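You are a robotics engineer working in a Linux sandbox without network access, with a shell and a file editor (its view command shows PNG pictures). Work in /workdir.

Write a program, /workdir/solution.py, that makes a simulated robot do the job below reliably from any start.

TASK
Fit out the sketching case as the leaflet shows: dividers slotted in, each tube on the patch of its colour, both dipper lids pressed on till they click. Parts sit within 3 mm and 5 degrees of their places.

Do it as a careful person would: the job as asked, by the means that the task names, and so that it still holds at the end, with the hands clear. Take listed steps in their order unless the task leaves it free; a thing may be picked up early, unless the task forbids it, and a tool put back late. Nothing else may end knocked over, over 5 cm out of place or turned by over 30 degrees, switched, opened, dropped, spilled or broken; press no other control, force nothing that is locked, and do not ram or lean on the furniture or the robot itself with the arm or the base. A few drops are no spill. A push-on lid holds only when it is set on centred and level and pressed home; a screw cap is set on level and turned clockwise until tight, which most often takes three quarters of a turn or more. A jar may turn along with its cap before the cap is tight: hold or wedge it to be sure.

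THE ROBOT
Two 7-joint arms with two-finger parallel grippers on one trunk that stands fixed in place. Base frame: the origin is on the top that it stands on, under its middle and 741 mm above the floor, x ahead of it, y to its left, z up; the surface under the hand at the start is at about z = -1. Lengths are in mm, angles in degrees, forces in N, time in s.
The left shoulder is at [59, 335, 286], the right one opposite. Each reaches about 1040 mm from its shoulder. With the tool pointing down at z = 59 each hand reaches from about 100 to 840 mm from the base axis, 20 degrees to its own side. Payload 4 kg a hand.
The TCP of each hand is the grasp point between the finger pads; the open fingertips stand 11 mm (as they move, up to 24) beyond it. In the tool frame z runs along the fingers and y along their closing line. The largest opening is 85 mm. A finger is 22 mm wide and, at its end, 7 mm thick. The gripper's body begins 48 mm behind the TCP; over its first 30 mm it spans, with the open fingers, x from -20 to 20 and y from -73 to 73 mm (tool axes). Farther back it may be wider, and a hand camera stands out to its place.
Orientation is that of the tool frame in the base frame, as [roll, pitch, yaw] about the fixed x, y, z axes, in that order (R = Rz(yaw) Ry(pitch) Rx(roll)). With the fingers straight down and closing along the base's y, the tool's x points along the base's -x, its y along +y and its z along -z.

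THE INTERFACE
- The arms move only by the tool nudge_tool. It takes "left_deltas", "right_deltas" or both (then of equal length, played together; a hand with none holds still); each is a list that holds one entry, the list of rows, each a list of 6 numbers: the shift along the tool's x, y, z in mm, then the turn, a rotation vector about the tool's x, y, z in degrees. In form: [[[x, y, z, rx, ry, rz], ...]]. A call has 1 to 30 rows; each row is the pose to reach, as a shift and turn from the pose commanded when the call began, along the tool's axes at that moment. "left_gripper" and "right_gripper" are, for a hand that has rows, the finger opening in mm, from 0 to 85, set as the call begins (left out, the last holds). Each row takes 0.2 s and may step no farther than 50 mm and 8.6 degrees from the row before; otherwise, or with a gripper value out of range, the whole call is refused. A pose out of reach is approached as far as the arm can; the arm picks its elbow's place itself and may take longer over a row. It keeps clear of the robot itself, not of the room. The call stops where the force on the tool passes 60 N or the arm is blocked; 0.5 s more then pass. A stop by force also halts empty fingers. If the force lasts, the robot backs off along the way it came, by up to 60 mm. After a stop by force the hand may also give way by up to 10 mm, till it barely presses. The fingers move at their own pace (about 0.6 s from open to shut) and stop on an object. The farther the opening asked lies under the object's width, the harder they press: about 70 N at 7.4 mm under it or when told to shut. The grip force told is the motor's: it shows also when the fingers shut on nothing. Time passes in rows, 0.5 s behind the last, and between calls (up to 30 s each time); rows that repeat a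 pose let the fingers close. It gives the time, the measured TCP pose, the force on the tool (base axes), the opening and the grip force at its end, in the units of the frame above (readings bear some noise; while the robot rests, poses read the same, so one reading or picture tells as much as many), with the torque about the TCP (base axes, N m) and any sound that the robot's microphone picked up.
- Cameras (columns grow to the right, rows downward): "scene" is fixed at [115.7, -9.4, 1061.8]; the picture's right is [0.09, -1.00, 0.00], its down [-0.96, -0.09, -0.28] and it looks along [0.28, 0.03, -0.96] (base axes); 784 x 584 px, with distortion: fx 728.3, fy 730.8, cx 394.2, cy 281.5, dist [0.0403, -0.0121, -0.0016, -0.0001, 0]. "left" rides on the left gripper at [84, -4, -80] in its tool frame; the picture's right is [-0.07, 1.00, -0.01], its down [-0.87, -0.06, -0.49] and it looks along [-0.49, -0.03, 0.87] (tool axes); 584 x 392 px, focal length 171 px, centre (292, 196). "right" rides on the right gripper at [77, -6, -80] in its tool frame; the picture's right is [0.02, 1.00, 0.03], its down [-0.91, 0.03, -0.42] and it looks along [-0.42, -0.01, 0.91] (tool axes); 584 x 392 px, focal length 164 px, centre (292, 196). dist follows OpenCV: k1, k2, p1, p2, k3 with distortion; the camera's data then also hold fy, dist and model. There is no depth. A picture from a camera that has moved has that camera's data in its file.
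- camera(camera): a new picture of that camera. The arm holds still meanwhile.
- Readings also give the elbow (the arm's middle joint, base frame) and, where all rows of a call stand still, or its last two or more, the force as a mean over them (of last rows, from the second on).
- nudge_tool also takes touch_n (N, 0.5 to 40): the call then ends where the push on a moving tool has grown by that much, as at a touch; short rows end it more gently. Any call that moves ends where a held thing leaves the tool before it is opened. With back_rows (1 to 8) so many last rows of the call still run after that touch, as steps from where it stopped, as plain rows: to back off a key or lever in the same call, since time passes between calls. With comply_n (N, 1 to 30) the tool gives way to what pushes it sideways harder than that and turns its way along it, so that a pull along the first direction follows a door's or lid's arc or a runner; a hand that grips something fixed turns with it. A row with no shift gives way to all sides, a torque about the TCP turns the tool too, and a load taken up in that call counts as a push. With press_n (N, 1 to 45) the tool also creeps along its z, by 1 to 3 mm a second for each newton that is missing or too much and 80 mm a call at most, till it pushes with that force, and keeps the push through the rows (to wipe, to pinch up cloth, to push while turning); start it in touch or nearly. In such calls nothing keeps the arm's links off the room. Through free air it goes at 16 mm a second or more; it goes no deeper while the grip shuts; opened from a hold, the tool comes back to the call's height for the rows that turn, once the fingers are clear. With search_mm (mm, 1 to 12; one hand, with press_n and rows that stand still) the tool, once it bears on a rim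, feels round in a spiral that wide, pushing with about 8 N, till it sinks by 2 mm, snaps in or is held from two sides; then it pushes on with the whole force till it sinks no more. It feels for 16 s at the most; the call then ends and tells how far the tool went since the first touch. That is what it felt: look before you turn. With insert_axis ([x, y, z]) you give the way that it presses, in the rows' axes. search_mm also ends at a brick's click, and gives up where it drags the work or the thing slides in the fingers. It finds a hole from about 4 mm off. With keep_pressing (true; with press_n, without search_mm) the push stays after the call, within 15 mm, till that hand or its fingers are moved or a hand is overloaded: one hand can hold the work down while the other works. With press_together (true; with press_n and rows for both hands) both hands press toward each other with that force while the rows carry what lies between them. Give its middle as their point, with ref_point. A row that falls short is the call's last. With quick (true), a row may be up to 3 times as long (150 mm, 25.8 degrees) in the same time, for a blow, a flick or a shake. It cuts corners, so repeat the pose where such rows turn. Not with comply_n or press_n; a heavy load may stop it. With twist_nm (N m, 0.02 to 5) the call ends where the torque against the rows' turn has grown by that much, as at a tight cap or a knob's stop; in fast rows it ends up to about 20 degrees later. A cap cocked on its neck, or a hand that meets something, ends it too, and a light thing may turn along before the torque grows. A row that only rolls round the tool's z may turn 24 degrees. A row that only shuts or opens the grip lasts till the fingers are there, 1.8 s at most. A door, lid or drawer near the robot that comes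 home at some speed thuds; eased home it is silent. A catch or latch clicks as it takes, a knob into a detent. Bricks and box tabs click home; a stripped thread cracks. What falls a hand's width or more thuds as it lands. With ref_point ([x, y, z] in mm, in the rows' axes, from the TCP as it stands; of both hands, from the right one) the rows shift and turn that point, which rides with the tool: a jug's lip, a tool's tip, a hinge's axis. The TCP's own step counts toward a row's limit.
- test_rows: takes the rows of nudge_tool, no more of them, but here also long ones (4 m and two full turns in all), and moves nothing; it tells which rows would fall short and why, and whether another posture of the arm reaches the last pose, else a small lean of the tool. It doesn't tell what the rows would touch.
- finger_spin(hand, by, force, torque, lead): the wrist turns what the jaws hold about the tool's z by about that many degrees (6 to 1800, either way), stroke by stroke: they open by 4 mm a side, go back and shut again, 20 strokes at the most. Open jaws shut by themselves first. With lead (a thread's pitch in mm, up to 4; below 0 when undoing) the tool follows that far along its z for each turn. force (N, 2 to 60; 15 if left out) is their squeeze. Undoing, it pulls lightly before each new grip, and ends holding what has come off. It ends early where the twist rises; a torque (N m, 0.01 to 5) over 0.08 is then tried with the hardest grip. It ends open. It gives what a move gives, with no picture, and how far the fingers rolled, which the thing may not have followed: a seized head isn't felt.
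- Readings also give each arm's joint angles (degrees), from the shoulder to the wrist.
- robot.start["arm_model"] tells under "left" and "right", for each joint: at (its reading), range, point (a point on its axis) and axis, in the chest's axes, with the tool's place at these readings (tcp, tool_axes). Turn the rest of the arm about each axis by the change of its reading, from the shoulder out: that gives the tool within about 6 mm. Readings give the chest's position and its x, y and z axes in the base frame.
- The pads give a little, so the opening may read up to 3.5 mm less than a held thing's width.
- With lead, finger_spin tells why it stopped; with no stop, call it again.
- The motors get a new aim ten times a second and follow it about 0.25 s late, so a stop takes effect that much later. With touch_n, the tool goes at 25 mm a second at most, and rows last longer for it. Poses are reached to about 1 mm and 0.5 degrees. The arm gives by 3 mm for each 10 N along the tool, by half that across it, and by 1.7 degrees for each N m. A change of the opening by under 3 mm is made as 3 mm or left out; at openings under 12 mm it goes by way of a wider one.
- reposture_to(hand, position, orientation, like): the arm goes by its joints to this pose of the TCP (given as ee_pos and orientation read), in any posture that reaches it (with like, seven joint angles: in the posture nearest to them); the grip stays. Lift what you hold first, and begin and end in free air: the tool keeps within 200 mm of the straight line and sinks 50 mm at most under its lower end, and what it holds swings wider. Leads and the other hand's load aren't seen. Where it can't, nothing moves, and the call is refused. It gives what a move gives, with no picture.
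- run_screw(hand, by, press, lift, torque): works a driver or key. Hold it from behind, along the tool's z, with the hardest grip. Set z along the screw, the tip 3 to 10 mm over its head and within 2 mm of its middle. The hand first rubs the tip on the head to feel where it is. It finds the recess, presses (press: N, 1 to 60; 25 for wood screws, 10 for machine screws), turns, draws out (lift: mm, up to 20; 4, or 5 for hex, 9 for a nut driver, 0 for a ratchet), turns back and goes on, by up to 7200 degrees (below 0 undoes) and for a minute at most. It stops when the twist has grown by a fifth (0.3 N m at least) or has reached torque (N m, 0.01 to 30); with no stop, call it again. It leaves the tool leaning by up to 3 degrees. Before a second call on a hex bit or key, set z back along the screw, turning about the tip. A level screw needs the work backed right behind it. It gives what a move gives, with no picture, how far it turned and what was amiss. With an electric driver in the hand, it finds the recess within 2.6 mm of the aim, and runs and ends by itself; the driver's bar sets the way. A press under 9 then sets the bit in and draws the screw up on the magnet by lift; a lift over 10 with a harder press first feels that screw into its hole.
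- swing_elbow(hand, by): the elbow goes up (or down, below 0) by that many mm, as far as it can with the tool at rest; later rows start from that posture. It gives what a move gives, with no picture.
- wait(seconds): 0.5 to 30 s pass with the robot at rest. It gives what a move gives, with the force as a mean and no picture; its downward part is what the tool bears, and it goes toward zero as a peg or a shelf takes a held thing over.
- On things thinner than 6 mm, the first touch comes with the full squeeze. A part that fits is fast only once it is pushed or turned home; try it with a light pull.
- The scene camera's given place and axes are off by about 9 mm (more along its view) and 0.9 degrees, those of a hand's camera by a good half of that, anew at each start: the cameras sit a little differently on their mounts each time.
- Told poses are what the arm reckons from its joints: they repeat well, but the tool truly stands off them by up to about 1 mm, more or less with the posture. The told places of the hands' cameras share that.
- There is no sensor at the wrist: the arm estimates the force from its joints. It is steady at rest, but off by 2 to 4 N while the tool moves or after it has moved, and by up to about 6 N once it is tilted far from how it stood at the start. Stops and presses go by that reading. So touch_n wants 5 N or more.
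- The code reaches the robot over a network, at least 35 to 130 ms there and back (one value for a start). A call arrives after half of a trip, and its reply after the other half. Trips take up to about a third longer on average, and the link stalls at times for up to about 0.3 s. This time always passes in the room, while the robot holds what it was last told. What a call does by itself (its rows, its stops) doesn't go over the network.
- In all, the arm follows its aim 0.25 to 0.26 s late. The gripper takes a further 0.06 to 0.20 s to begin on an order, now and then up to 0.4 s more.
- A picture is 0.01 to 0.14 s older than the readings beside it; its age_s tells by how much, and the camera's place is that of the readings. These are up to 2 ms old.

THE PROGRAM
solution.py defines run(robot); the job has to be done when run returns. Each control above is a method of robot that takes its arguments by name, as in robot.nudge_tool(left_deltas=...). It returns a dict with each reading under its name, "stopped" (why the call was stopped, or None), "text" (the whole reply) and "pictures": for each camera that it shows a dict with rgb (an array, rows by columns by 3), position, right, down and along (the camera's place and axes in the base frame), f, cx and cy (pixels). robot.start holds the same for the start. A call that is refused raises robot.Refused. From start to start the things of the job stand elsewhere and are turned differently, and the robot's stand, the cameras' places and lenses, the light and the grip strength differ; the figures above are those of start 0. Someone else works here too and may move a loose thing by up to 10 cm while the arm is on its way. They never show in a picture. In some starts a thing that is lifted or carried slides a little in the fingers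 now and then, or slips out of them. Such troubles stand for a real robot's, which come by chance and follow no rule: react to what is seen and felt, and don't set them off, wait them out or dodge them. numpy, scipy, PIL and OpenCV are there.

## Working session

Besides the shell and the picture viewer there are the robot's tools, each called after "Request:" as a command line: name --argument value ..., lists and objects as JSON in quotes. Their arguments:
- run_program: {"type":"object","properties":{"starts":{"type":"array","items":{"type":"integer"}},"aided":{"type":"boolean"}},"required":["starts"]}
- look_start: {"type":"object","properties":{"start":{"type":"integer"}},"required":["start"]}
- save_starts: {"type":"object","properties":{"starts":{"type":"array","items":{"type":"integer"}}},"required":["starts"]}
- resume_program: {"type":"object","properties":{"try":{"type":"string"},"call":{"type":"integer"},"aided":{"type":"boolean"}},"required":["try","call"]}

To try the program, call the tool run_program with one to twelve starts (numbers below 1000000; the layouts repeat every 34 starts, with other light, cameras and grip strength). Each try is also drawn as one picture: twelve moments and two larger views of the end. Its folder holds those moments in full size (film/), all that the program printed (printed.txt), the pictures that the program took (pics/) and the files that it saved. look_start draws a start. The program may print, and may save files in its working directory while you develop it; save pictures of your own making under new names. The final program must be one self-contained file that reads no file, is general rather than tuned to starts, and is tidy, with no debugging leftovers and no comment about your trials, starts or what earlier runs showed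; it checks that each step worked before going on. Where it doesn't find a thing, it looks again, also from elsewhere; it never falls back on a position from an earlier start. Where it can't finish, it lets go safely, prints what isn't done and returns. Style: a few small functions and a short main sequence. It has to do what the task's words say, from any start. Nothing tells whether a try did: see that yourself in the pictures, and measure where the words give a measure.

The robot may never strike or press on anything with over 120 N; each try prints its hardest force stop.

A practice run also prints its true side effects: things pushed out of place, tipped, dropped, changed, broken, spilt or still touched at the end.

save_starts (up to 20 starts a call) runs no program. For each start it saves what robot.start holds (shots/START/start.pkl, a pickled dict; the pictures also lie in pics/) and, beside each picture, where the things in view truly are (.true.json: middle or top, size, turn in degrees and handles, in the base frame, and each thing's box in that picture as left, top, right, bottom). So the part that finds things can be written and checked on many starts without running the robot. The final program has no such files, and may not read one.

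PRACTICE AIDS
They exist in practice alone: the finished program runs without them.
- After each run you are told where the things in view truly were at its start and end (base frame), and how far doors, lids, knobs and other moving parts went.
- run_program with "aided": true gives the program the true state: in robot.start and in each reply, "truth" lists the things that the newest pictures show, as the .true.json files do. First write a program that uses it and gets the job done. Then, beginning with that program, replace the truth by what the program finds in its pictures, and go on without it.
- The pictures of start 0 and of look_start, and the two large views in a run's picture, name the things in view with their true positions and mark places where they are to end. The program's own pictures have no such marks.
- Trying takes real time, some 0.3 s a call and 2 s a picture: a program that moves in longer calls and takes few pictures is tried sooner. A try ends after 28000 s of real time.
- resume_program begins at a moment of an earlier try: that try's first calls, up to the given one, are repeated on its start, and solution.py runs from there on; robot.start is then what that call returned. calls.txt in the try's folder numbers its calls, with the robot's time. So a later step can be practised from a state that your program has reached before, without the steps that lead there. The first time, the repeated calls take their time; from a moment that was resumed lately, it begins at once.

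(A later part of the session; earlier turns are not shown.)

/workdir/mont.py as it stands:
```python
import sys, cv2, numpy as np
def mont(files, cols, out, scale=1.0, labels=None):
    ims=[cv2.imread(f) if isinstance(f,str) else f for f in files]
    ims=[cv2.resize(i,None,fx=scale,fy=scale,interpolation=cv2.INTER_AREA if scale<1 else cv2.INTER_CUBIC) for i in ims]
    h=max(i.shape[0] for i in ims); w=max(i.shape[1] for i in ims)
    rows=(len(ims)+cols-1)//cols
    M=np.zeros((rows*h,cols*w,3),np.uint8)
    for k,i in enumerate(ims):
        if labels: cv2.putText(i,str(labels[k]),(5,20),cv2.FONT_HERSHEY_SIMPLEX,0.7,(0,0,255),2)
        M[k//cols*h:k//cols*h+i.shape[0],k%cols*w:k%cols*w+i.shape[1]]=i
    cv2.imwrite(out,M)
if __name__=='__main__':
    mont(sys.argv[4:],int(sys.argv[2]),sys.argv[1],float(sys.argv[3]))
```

View /workdir/v/m12.jpg

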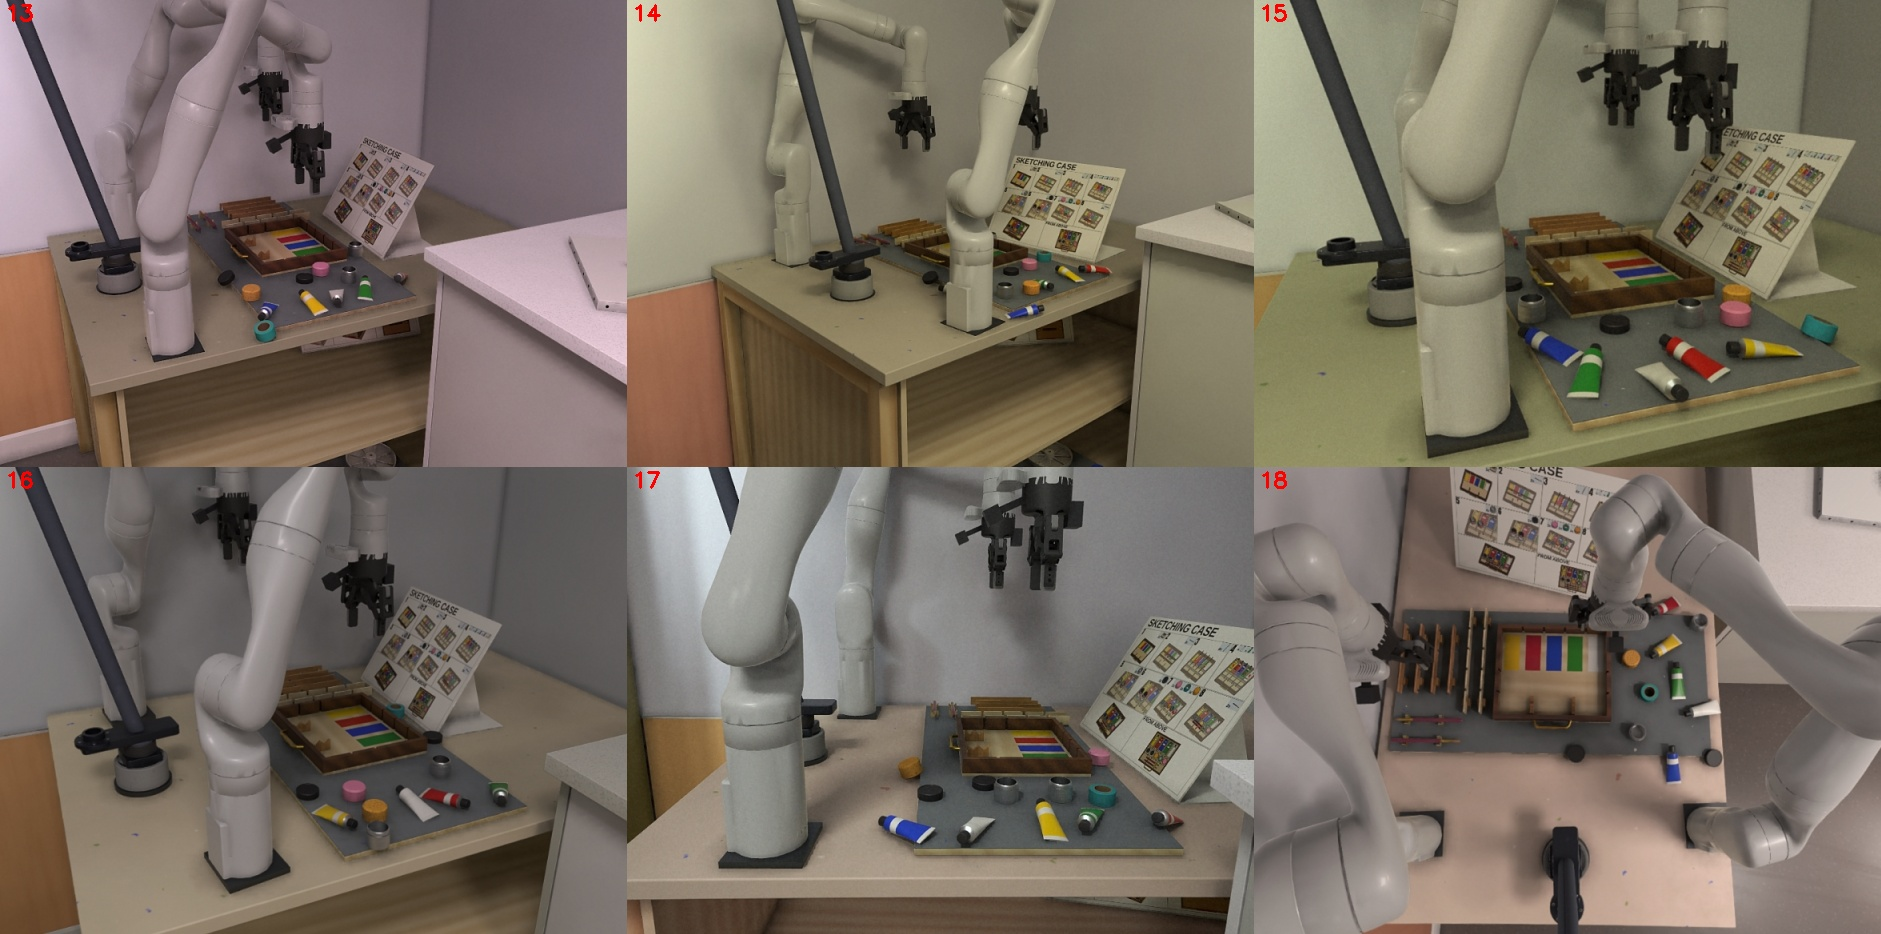

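View /workdir/v/m18.jpg

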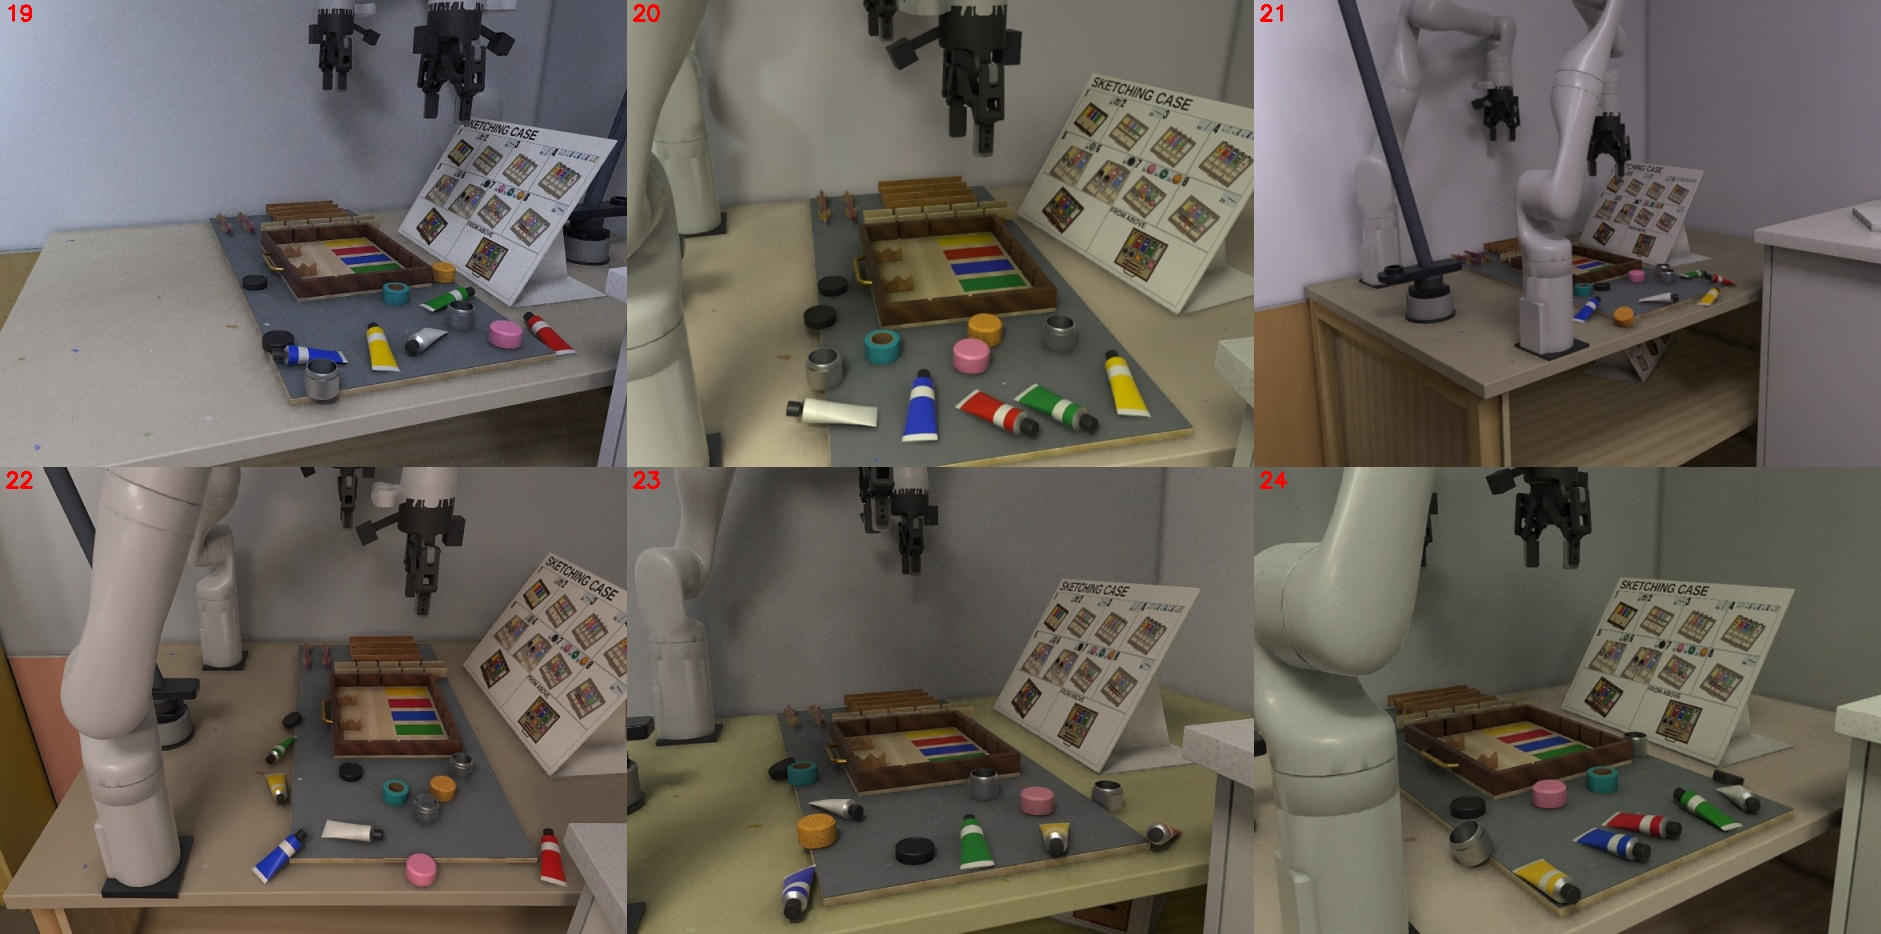

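View /workdir/v/m24.jpg

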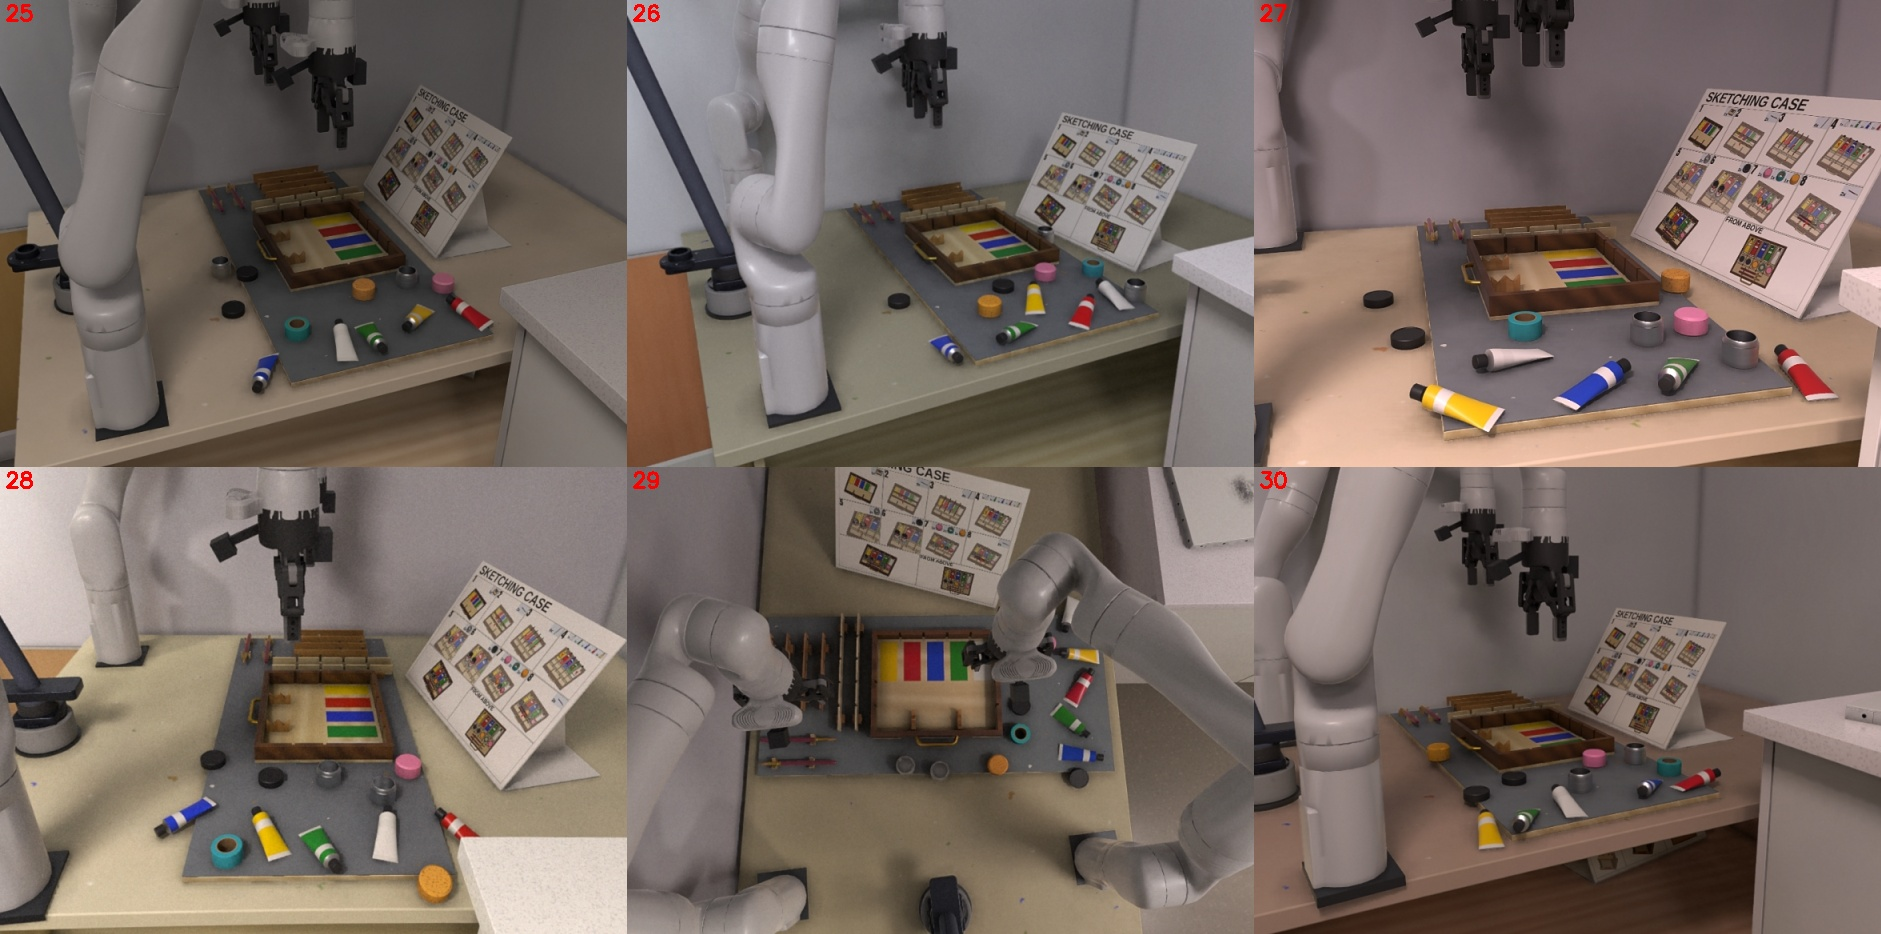

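View /workdir/runs/003_start1/pics/000_scene.png

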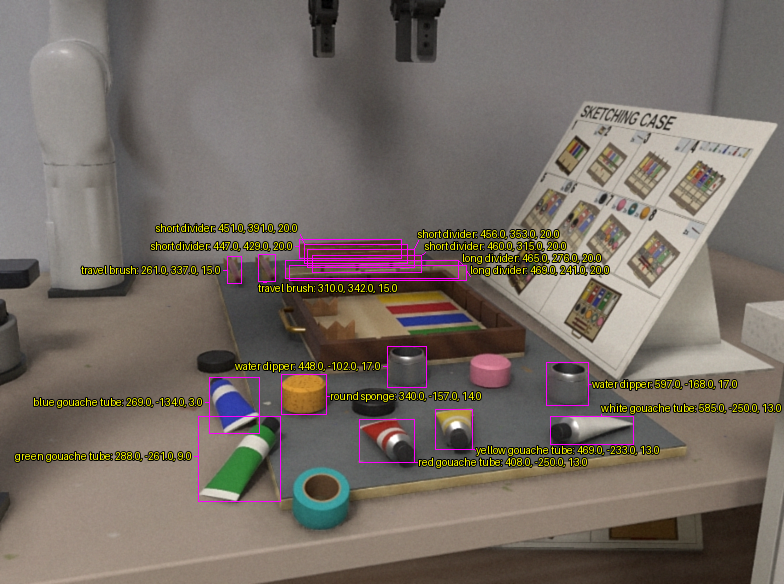

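```bash
cd /workdir; cat > tab.py <<'E'
import json,pickle,numpy as np
np.set_printoptions(suppress=True,precision=1,linewidth=200)
names=set()
for s in range(34):
    d=pickle.load(open(f'shots/{s}/start.pkl','rb'))
    th={}
    for c in ['scene','left','right']:
        for t in json.load(open(f'shots/{s}/pics/000_{c}.true.json'))['things']:
            th[(t['name'],tuple(t.get('centre',t.get('top',[]))))]=t
            names.add(t['name'])
    ld=[t for t in th.values() if t['name']=='long divider']
    br=[t for t in th.values() if t['name']=='travel brush']
    p=d['pictures']
    print(s,len(th),'L',np.round(d['left_ee_pos']),'R',np.round(d['right_ee_pos']),'cam',np.round(p['scene']['position']),round(p['scene']['f']),round(p['left']['f']),round(p['right']['f']), 'dist' in p['left'],'dist' in p['right'], '|',ld[0]['centre'],ld[0]['yaw'],ld[0]['size'],br[0]['centre'],br[0]['yaw'])
print(names)
E
python3 tab.py
```

```text
0 16 L [413. 201. 278.] R [ 442. -126.  337.] cam [ 116.   -9. 1062.] 728 171 164 False False | [443.0, 167.0, 27.0] 171.0 [266.0, 4.0, 23.0] [309.0, 310.0, 25.0] 84.0
1 16 L [391. 243. 330.] R [452. -87. 328.] cam [ 297. -877.  323.] 821 170 160 False False | [469.0, 241.0, 20.0] 7.0 [259.0, 4.0, 22.0] [310.0, 342.0, 15.0] 97.0
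2 16 L [420. 345. 272.] R [363. -95. 343.] cam [-1054. -2302.   857.] 805 172 183 False False | [470.0, 179.0, 29.0] -5.0 [275.0, 4.0, 24.0] [326.0, 318.0, 24.0] 85.0
3 16 L [517. 437. 305.] R [376. -11. 337.] cam [ 234. -782.  444.] 728 182 173 False False | [455.0, 259.0, 26.0] 6.0 [271.0, 4.0, 23.0] [289.0, 366.0, 21.0] 96.0
4 16 L [412. 356. 316.] R [376.  -1. 316.] cam [ 266. -813.  489.] 678 163 174 False False | [534.0, 226.0, 25.0] 4.0 [262.0, 4.0, 23.0] [377.0, 335.0, 20.0] 94.0
5 16 L [425. 339. 265.] R [451. -92. 302.] cam [  70. -747.  507.] 702 176 189 False False | [439.0, 235.0, 23.0] -174.0 [275.0, 4.0, 24.0] [271.0, 346.0, 18.0] 96.0
6 16 L [416. 195. 314.] R [364. -96. 349.] cam [ 150. -836.  509.] 692 163 189 False False | [505.0, 152.0, 23.0] 174.0 [276.0, 4.0, 24.0] [363.0, 295.0, 18.0] 84.0
7 16 L [475. 264. 264.] R [457. -54. 270.] cam [ 184. -875.  519.] 631 173 196 False False | [522.0, 193.0, 26.0] -4.0 [264.0, 4.0, 23.0] [382.0, 325.0, 20.0] 86.0
8 16 L [364.  94. 350.] R [ 400. -226.  297.] cam [891. 794. 481.] 715 195 156 False False | [487.0, -168.0, 26.0] 6.0 [262.0, 4.0, 23.0] [647.0, -272.0, 21.0] -84.0
9 16 L [383. 255. 341.] R [455. -69. 294.] cam [   26. -1120.   686.] 813 193 170 False False | [496.0, 198.0, 25.0] 2.0 [263.0, 4.0, 23.0] [343.0, 314.0, 19.0] 92.0
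10 16 L [542. 428. 290.] R [373. -50. 323.] cam [  28. -911.  335.] 664 168 158 False False | [338.0, 224.0, 23.0] -179.0 [261.0, 4.0, 23.0] [201.0, 340.0, 20.0] 94.0
11 16 L [451. 304. 348.] R [374. -49. 333.] cam [ 218. -832.  519.] 659 169 175 False False | [369.0, 231.0, 30.0] -176.0 [267.0, 4.0, 23.0] [209.0, 342.0, 25.0] -86.0
12 16 L [467. 418. 280.] R [374. -39. 300.] cam [ 269. -856.  564.] 662 188 195 False False | [395.0, 230.0, 24.0] -170.0 [259.0, 4.0, 22.0] [237.0, 340.0, 22.0] 96.0
13 16 L [524. 344. 306.] R [ 425. -175.  257.] cam [ -147. -1508.   696.] 813 168 159 False False | [464.0, 208.0, 30.0] -177.0 [270.0, 4.0, 23.0] [306.0, 324.0, 24.0] 93.0
14 16 L [413. 202. 301.] R [ 422. -183.  341.] cam [ -914. -1172.   544.] 805 185 156 False False | [440.0, 143.0, 28.0] 174.0 [258.0, 4.0, 22.0] [309.0, 278.0, 23.0] 84.0
15 16 L [480. 255. 264.] R [ 437. -142.  253.] cam [   5. -873.  343.] 698 164 192 False False | [391.0, 187.0, 23.0] 0.0 [277.0, 4.0, 24.0] [235.0, 314.0, 17.0] 90.0
16 16 L [348. 301. 346.] R [452. -86. 260.] cam [ -266. -1086.   608.] 797 192 186 False False | [485.0, 125.0, 21.0] -6.0 [267.0, 4.0, 23.0] [348.0, 263.0, 16.0] 84.0
17 16 L [405. 217. 337.] R [ 440. -134.  338.] cam [ 283. -892.  324.] 599 172 164 False False | [460.0, 189.0, 22.0] 1.0 [258.0, 4.0, 22.0] [313.0, 306.0, 16.0] 91.0
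18 16 L [363. 283. 340.] R [451. -88. 290.] cam [ 111.   14. 1057.] 545 176 167 False False | [474.0, 193.0, 26.0] 178.0 [270.0, 4.0, 23.0] [327.0, 324.0, 21.0] 88.0
19 16 L [437. 142. 311.] R [ 476. -261.  336.] cam [848. 848. 374.] 666 175 157 False False | [501.0, -230.0, 28.0] 1.0 [274.0, 4.0, 24.0] [657.0, -355.0, 23.0] -89.0
20 16 L [405. 218. 352.] R [ 430. -164.  267.] cam [ 176. -858.  451.] 784 168 193 False False | [496.0, 165.0, 26.0] 175.0 [276.0, 4.0, 24.0] [351.0, 304.0, 21.0] 85.0
21 16 L [465. 338. 352.] R [ 448. -104.  279.] cam [ -710. -1238.   453.] 829 176 186 False False | [490.0, 187.0, 24.0] 178.0 [257.0, 4.0, 22.0] [348.0, 309.0, 19.0] -92.0
22 16 L [359. 288. 346.] R [452. -86. 302.] cam [ 298. -841.  558.] 642 158 176 False False | [467.0, 214.0, 23.0] -179.0 [257.0, 4.0, 22.0] [320.0, 330.0, 17.0] 91.0
23 16 L [491. 389. 287.] R [374. -44. 354.] cam [ 286. -876.  314.] 789 161 168 False False | [451.0, 242.0, 22.0] -175.0 [262.0, 4.0, 23.0] [294.0, 350.0, 17.0] 95.0
24 16 L [387. 248. 302.] R [452. -82. 313.] cam [ -70. -776.  318.] 771 193 166 False False | [475.0, 181.0, 26.0] 179.0 [277.0, 4.0, 24.0] [320.0, 311.0, 21.0] -91.0
25 16 L [407. 213. 338.] R [ 440. -137.  324.] cam [  105. -1122.   690.] 829 168 163 False False | [505.0, 207.0, 29.0] -178.0 [267.0, 4.0, 23.0] [349.0, 323.0, 24.0] 92.0
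26 16 L [479. 321. 274.] R [372. -54. 330.] cam [  -13. -1137.   582.] 789 186 192 False False | [538.0, 211.0, 25.0] 3.0 [268.0, 4.0, 23.0] [381.0, 328.0, 20.0] 93.0
27 16 L [422. 182. 272.] R [ 423. -182.  325.] cam [ 196. -901.  320.] 799 164 191 False False | [526.0, 131.0, 22.0] 175.0 [257.0, 4.0, 22.0] [390.0, 260.0, 17.0] 85.0
28 16 L [487. 241. 257.] R [ 427. -171.  283.] cam [ 401. -842.  550.] 668 191 183 False False | [537.0, 175.0, 25.0] 175.0 [261.0, 4.0, 23.0] [401.0, 307.0, 20.0] 85.0
29 16 L [404. 219. 282.] R [ 437. -143.  271.] cam [ 190.   22. 1083.] 608 186 182 False False | [525.0, 138.0, 29.0] 174.0 [273.0, 4.0, 24.0] [384.0, 279.0, 24.0] -96.0
30 16 L [490. 235. 318.] R [ 426. -174.  254.] cam [  -92. -1099.   383.] 813 179 162 False False | [530.0, 188.0, 22.0] 177.0 [263.0, 4.0, 23.0] [389.0, 318.0, 16.0] 87.0
31 16 L [538. 322. 257.] R [ 435. -150.  354.] cam [  -5. -814.  521.] 692 198 175 False False | [505.0, 149.0, 24.0] 176.0 [263.0, 4.0, 23.0] [364.0, 280.0, 19.0] 86.0
32 16 L [482. 250. 258.] R [ 430. -162.  265.] cam [ 189. -880.  552.] 630 187 169 False False | [441.0, 175.0, 28.0] 179.0 [273.0, 4.0, 24.0] [289.0, 305.0, 23.0] 89.0
33 16 L [475. 410. 316.] R [ 448. -103.  296.] cam [ -582. -1703.  1051.] 774 156 172 False False | [422.0, 256.0, 27.0] -174.0 [272.0, 4.0, 24.0] [255.0, 364.0, 22.0] 96.0
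{'round sponge', 'green gouache tube', 'long divider', 'low-tack tape roll', 'yellow gouache tube', 'water dipper', 'short divider', 'blue gouache tube', 'travel brush', 'white gouache tube', 'red gouache tube'}
```

View /workdir/v/m30.jpg

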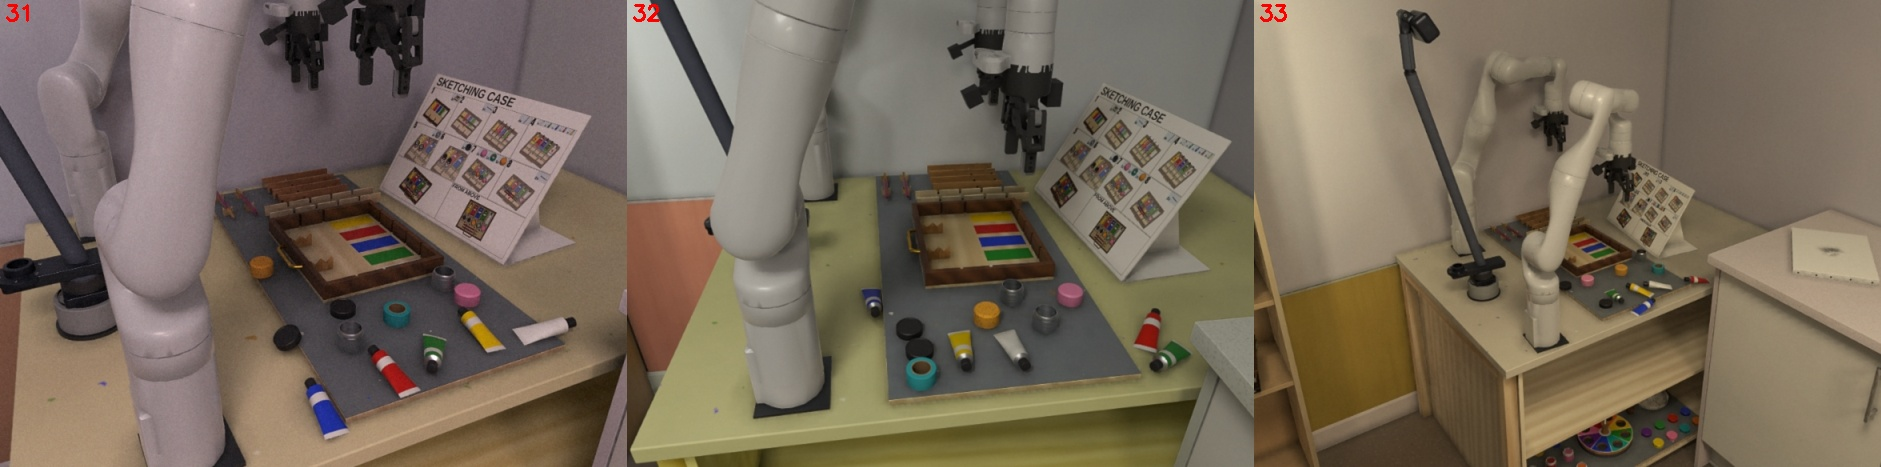

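```bash
cd /workdir; python3 -c "
import cv2
from mont import mont
a=cv2.imread('shots/27/pics/000_scene.png')[100:400,460:784]
b=cv2.imread('shots/0/pics/000_scene.png')[0:180,240:564]
mont([a,b],2,'v/l.jpg',3)
"; python3 - <<'E'
import json
for s in [1,8,19,24]:
  for c in ['scene','left','right']:
    d=json.load(open(f'/workdir/shots/{s}/pics/000_{c}.true.json'))
    print(s,c,list(d.keys()),len(d['things']))
for t in d['things']: print(t)
import glob
for f in glob.glob('/workdir/shots/*/pics/*.true.json'):
    for t in json.load(open(f))['things']:
        if 'tape' in t['name']: print(f,t)
E
```

```text
1 scene ['time_s', 'things'] 16
1 left ['time_s', 'things'] 16
1 right ['time_s', 'things'] 16
8 scene ['time_s', 'things'] 16
8 left ['time_s', 'things'] 16
8 right ['time_s', 'things'] 16
19 scene ['time_s', 'things'] 16
19 left ['time_s', 'things'] 16
19 right ['time_s', 'things'] 16
24 scene ['time_s', 'things'] 16
24 left ['time_s', 'things'] 16
24 right ['time_s', 'things'] 16
{'name': 'long divider', 'centre': [475.0, 181.0, 26.0], 'size': [277.0, 4.0, 24.0], 'yaw': 179.0, 'tilt': 0, 'foot_top_z': [14.0, 38.0], 'box': [403, 100, 472, 232]}
{'name': 'long divider', 'centre': [475.0, 219.0, 26.0], 'size': [277.0, 4.0, 24.0], 'yaw': 179.0, 'tilt': 0, 'foot_top_z': [14.0, 38.0], 'box': [419, 101, 495, 233]}
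{'name': 'short divider', 'centre': [476.0, 261.0, 26.0], 'size': [181.0, 4.0, 24.0], 'yaw': 179.0, 'tilt': 0, 'foot_top_z': [14.0, 38.0], 'box': [445, 133, 504, 219]}
{'name': 'short divider', 'centre': [474.0, 308.0, 26.0], 'size': [181.0, 4.0, 24.0], 'yaw': 5.0, 'tilt': 0, 'foot_top_z': [14.0, 38.0], 'box': [471, 133, 527, 220]}
{'name': 'short divider', 'centre': [477.0, 342.0, 26.0], 'size': [181.0, 4.0, 24.0], 'yaw': 179.0, 'tilt': 0, 'foot_top_z': [14.0, 38.0], 'box': [483, 136, 553, 222]}
{'name': 'short divider', 'centre': [478.0, 383.0, 26.0], 'size': [181.0, 4.0, 24.0], 'yaw': -1.0, 'tilt': 0, 'foot_top_z': [14.0, 38.0], 'box': [500, 138, 579, 224]}
{'name': 'yellow gouache tube', 'centre': [243.0, -361.0, 19.0], 'size': [37.0, 96.0, 26.0], 'yaw': 173.0, 'tilt': 7, 'foot_top_z': [3.0, 35.0], 'box': [127, 11, 190, 46]}
{'name': 'red gouache tube', 'centre': [406.0, -327.0, 19.0], 'size': [37.0, 96.0, 26.0], 'yaw': -166.0, 'tilt': 7, 'foot_top_z': [3.0, 35.0], 'box': [174, 113, 221, 135]}
{'name': 'blue gouache tube', 'centre': [346.0, -341.0, 19.0], 'size': [37.0, 96.0, 26.0], 'yaw': -175.0, 'tilt': 7, 'foot_top_z': [3.0, 35.0], 'box': [158, 83, 210, 104]}
{'name': 'green gouache tube', 'centre': [497.0, -343.0, 19.0], 'size': [37.0, 96.0, 26.0], 'yaw': -1.0, 'tilt': 7, 'foot_top_z': [3.0, 35.0], 'box': [179, 156, 217, 173]}
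{'name': 'white gouache tube', 'centre': [570.0, -344.0, 19.0], 'size': [37.0, 96.0, 26.0], 'yaw': 148.0, 'tilt': 7, 'foot_top_z': [3.0, 35.0], 'box': [183, 182, 224, 207]}
{'name': 'water dipper', 'centre': [220.0, -248.0, 18.0], 'size': [42.0, 42.0, 33.0], 'yaw': -158.0, 'tilt': 28, 'foot_top_z': [-9.0, 45.0], 'box': [204, 0, 235, 29]}
{'name': 'travel brush', 'centre': [320.0, 311.0, 21.0], 'size': [170.0, 10.0, 10.0], 'yaw': -91.0, 'tilt': 0, 'foot_top_z': [16.0, 26.0], 'box': [494, 88, 584, 99]}
{'name': 'water dipper', 'centre': [596.0, -117.0, 23.0], 'size': [42.0, 42.0, 33.0], 'yaw': 69.0, 'tilt': 0, 'foot_top_z': [6.0, 39.0], 'box': [280, 203, 297, 221]}
{'name': 'travel brush', 'centre': [268.0, 312.0, 21.0], 'size': [170.0, 10.0, 10.0], 'yaw': -91.0, 'tilt': 0, 'foot_top_z': [16.0, 26.0], 'box': [514, 49, 584, 59]}
{'name': 'round sponge', 'centre': [221.0, 23.0, 15.0], 'corners': [[245.0, 34.0, 12.0], [206.0, 42.0, 22.0], [197.0, 13.0, 18.0], [236.0, 5.0, 7.0]], 'top_z': 35.0, 'box': [371, 0, 407, 33]}
/workdir/shots/15/pics/000_scene.true.json {'name': 'low-tack tape roll', 'centre': [555.0, -298.0, 9.0], 'size': [44.0, 42.0, 24.0], 'yaw': -159.0, 'tilt': 21, 'foot_top_z': [-11.0, 30.0], 'box': [683, 392, 730, 429]}
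/workdir/shots/15/pics/000_right.true.json {'name': 'low-tack tape roll', 'centre': [555.0, -298.0, 9.0], 'size': [44.0, 42.0, 24.0], 'yaw': -159.0, 'tilt': 21, 'foot_top_z': [-11.0, 30.0], 'box': [208, 203, 234, 225]}
/workdir/shots/15/pics/000_left.true.json {'name': 'low-tack tape roll', 'centre': [555.0, -298.0, 9.0], 'size': [44.0, 42.0, 24.0], 'yaw': -159.0, 'tilt': 21, 'foot_top_z': [-11.0, 30.0], 'box': [30, 168, 68, 190]}
```

View /workdir/v/l.jpg

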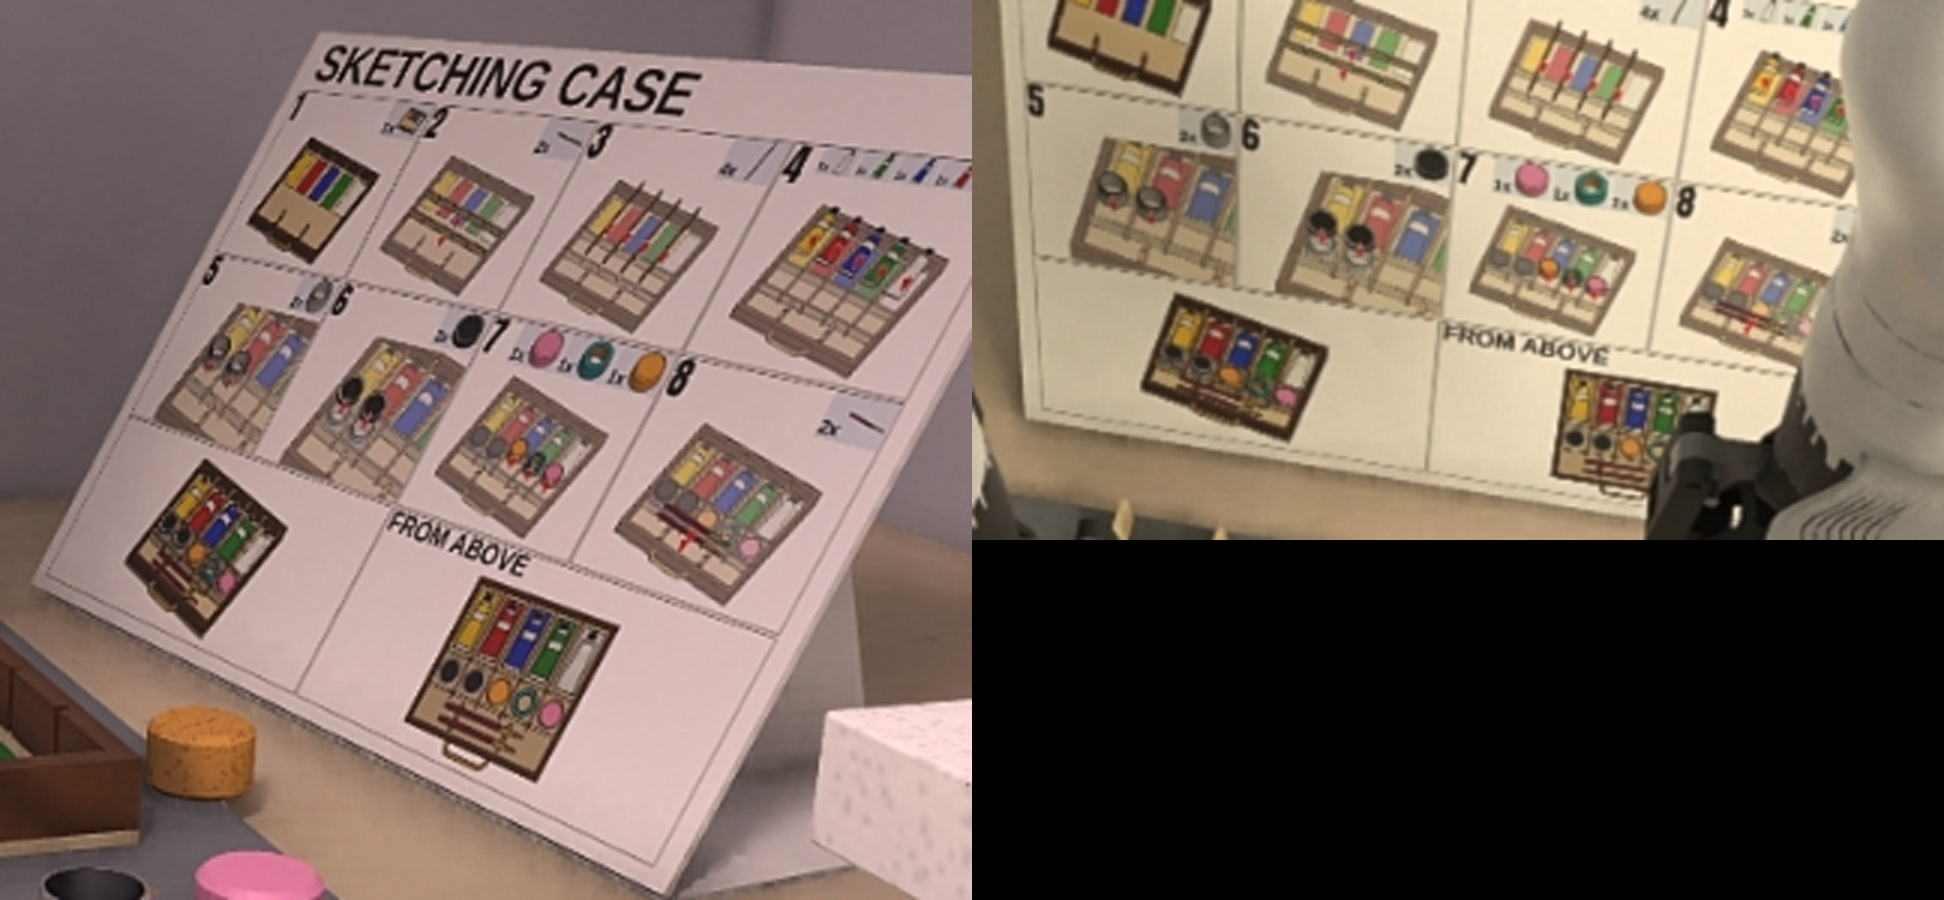

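```bash
cd /workdir; cat > geo.py <<'E'
import numpy as np, cv2, pickle, json
np.set_printoptions(suppress=True,precision=2,linewidth=200)
def camR(p): return np.array([p['right'],p['down'],p['along']],float)
def K(p): return np.array([[p['f'],0,p['cx']],[0,p.get('fy',p['f']),p['cy']],[0,0,1.]])
def proj(p,X):
    X=np.atleast_2d(X).astype(float); c=(X-np.array(p['position']))@camR(p).T
    if 'dist' in p:
        return cv2.projectPoints(c,np.zeros(3),np.zeros(3),K(p),np.array(p['dist'],float))[0][:,0]
    return c[:,:2]/c[:,2:]*p['f']+[p['cx'],p['cy']]
def ray(p,uv):
    uv=np.atleast_2d(uv).astype(float)
    n=cv2.undistortPoints(uv[:,None],K(p),np.array(p.get('dist',[0]*5),float))[:,0]
    d=np.c_[n,np.ones(len(n))]@camR(p); return d/np.linalg.norm(d,axis=1,keepdims=True)
def onz(p,uv,z):
    d=ray(p,uv); o=np.array(p['position']); return o+d*((z-o[2])/d[:,2:])
def tri(ps,uvs):
    A=np.zeros((3,3));b=np.zeros(3)
    for p,uv in zip(ps,uvs):
        d=ray(p,uv)[0];M=np.eye(3)-np.outer(d,d);A+=M;b+=M@np.array(p['position'])
    return np.linalg.solve(A,b)
def start(s): return pickle.load(open(f'/workdir/shots/{s}/start.pkl','rb'))
def load(path):
    p=json.load(open(path.replace('.png','.json'))); p['rgb']=cv2.imread(path)[:,:,::-1].copy()
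    for k in ('position','right','down','along'): p[k]=np.array(p[k],float)
    return p
E
python3 -c "
from geo import *
d=start(0);P=d['pictures']
print(onz(P['scene'],[[258,140],[460,168]],0))
print(onz(P['right'],[[281,213],[420,219]],0))
print('case',onz(P['scene'],[[329,199],[511,231],[486,388],[294,354]],45))
print('board',onz(P['scene'],[[122,375],[668,236],[645,473]],11))
d=start(29);P=d['pictures']
print(onz(P['scene'],[[262,124],[455,175]],0))
"

```

```text
[[638.94 257.33   0.  ]
 [619.87 -68.6    0.  ]]
[[ 614.74 -169.67    0.  ]
 [ 618.26  238.47    0.  ]]
case [[ 530.35  126.52   45.  ]
 [ 504.05 -148.     45.  ]
 [ 269.12 -123.93   45.  ]
 [ 292.43  148.72   45.  ]]
board [[ 246.03  396.26   11.  ]
 [ 529.9  -390.24   11.  ]
 [ 177.22 -353.37   11.  ]]
[[ 794.35  201.51    0.  ]
 [ 652.25 -159.      0.  ]]
```

```bash
cd /workdir; python3 -c "
from mont import mont
mont([f'shots/{s}/pics/000_{c}.png' for s in (8,19) for c in ('left','right')],2,'v/a.jpg',1.3)
"
```

```text
(no output)
```

View /workdir/v/a.jpg

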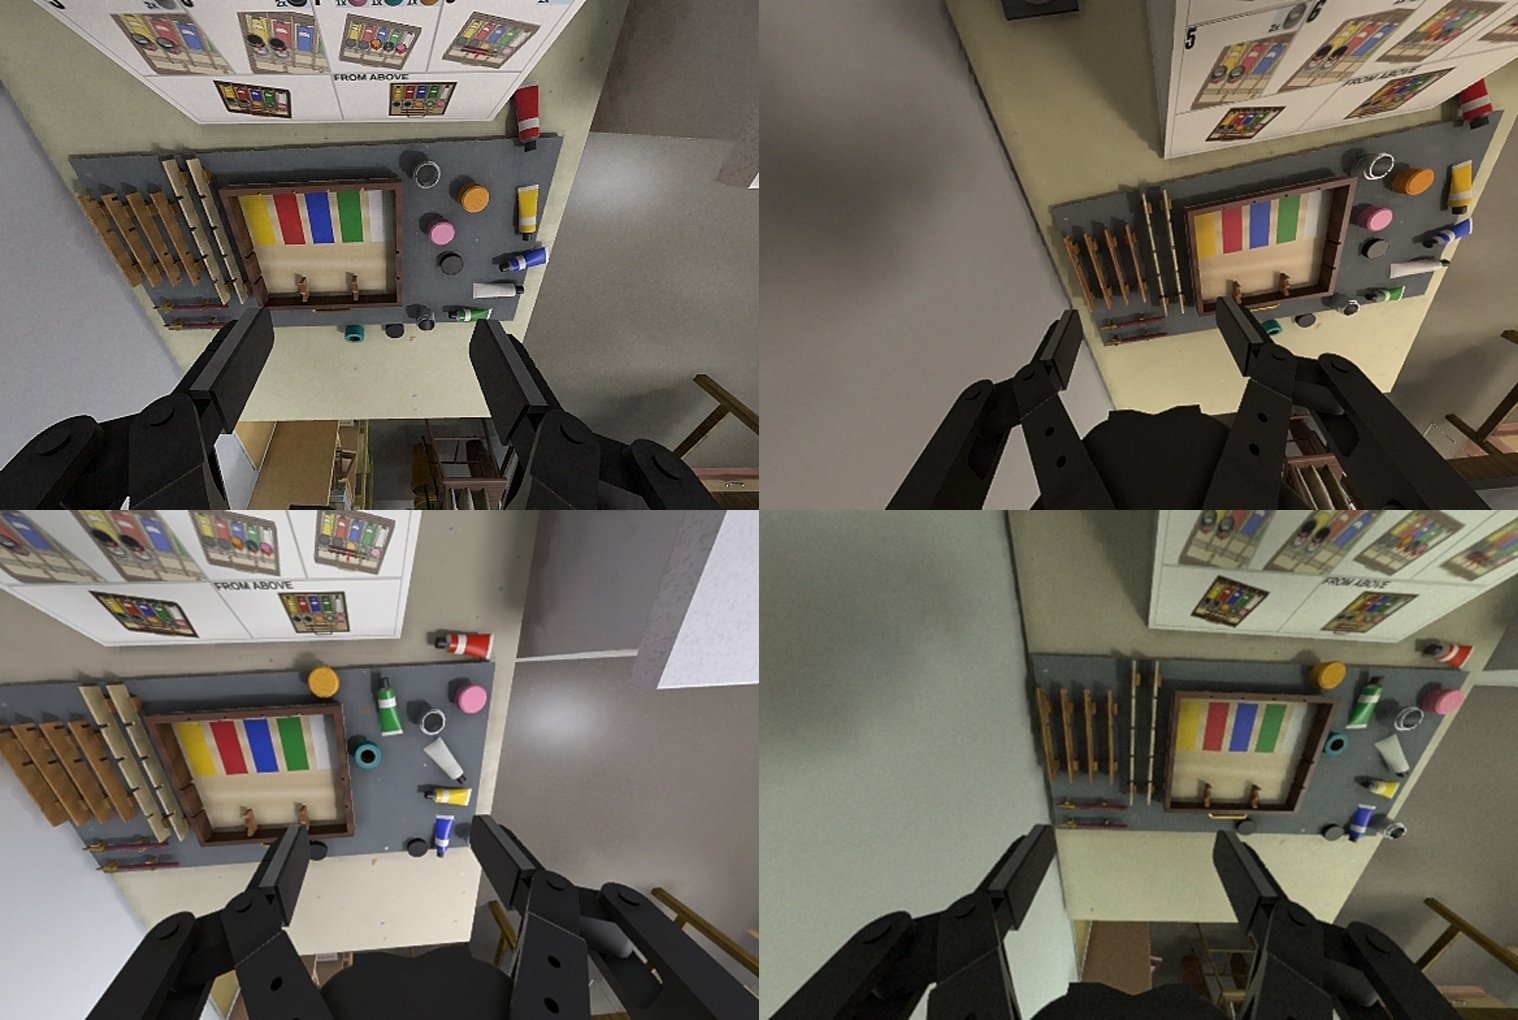

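```bash
cd /workdir; mkdir -p src; cat > src/explib.py <<'E'
import numpy as np, pickle, cv2
from scipy.spatial.transform import Rotation as Rot
np.set_printoptions(suppress=True,precision=2,linewidth=200)
def down(yaw=0.,tilt=0.):
    return Rot.from_euler('z',yaw,degrees=True).as_matrix()@Rot.from_euler('y',tilt,degrees=True).as_matrix()@np.diag([-1.,1,-1])
class Arm:
    def __init__(s,robot,name):
        s.r=robot;s.n=name;s.last=robot.start;s.sync()
    def meas(s):
        return np.array(s.last[s.n+'_ee_pos'],float),Rot.from_euler('xyz',s.last[s.n+'_orientation'],degrees=True).as_matrix()
    def sync(s): s.p,s.R=s.meas()
    def go(s,p=None,R=None,grip=None,step=45,hold=0,**kw):
        p=s.p if p is None else np.array(p,float);R=s.R if R is None else R
        d=s.R.T@(p-s.p);w=Rot.from_matrix(s.R.T@R).as_rotvec(degrees=True)
        n=max(1,int(np.ceil(max(np.linalg.norm(d)/step,np.linalg.norm(w)/8.))))
        rows=[list(map(float,np.r_[d,w]*min(1,(k+1)/n))) for k in range(n+hold)]
        a={s.n+'_deltas':[rows]}
        if grip is not None:a[s.n+'_gripper']=grip
        s.last=s.r.nudge_tool(**a,**kw)
        s.p,s.R=p,R
        if s.last['stopped'] or kw: s.sync()
        L=s.last
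        print(s.n,'cmd',p,'got',L[s.n+'_ee_pos'],L[s.n+'_orientation'],'F',L[s.n+'_contact_force'],'w',L[s.n+'_width'],L[s.n+'_finger_force'],'J',L[s.n+'_joint angles'],L['stopped'],'t',L['t'])
        return L
    def pic(s):
        r=s.r.camera(camera=s.n); return r['pictures'][s.n]
E
cat src/explib.py > solution.py; cat >> solution.py <<'E'
def run(robot):
    L=Arm(robot,'left');R=Arm(robot,'right')
    print(robot.start.keys())
    print(robot.start.get('truth'))
    r=L.go([380,330,300])
    print(r['text']); print(r.keys(), r['pictures'].keys())
    for y in (-80,40,160):
        R.go([700,y,260],down(0,-5));R.pic()
    for y in (160,40,-80):
        R.go([640,y,170],down(0,-5));R.pic()
    R.go([620,-70,100],down(0,-5));R.pic()
    R.go([620,130,100],down(0,-5));r=robot.camera(camera='right');print(r['text']);print(r.keys());print(r.get('truth'))
    R.go([400,0,200],down(0,25));R.pic()
    R.go([400,0,120],down(0,25));R.pic()
    R.go([400,0,90],down(0,0));R.pic()
    R.go([480,0,80],down(0,0));R.pic()
    R.go([400,80,80],down(90,0));R.pic()
    R.go([400,-100,80],down(-90,0));R.pic()
    R.go([330,-200,100],down(0,0));r=robot.camera(camera='right');print(r.get('truth'))
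    R.go([250,-160,80],down(0,0));r=robot.camera(camera='right');print(r.get('truth'))
    R.go([450,-260,80],down(0,0));r=robot.camera(camera='right');print(r.get('truth'))
    R.go([400,-300,300],down(0,0))
    L.go([440,260,150],down(0,20));L.pic()
    L.go([440,260,80],down(0,0));L.pic()
    L.go([300,300,80],down(0,0));L.pic()
    L.go([440,150,80],down(90,0));L.pic()
    L.go([440,260,80],down(90,0));L.pic()
    L.go([440,340,80],down(90,0));L.pic()
    robot.camera(camera='scene')
    L.go([380,330,300],down(0,0))
E
```

```text
(no output)
```

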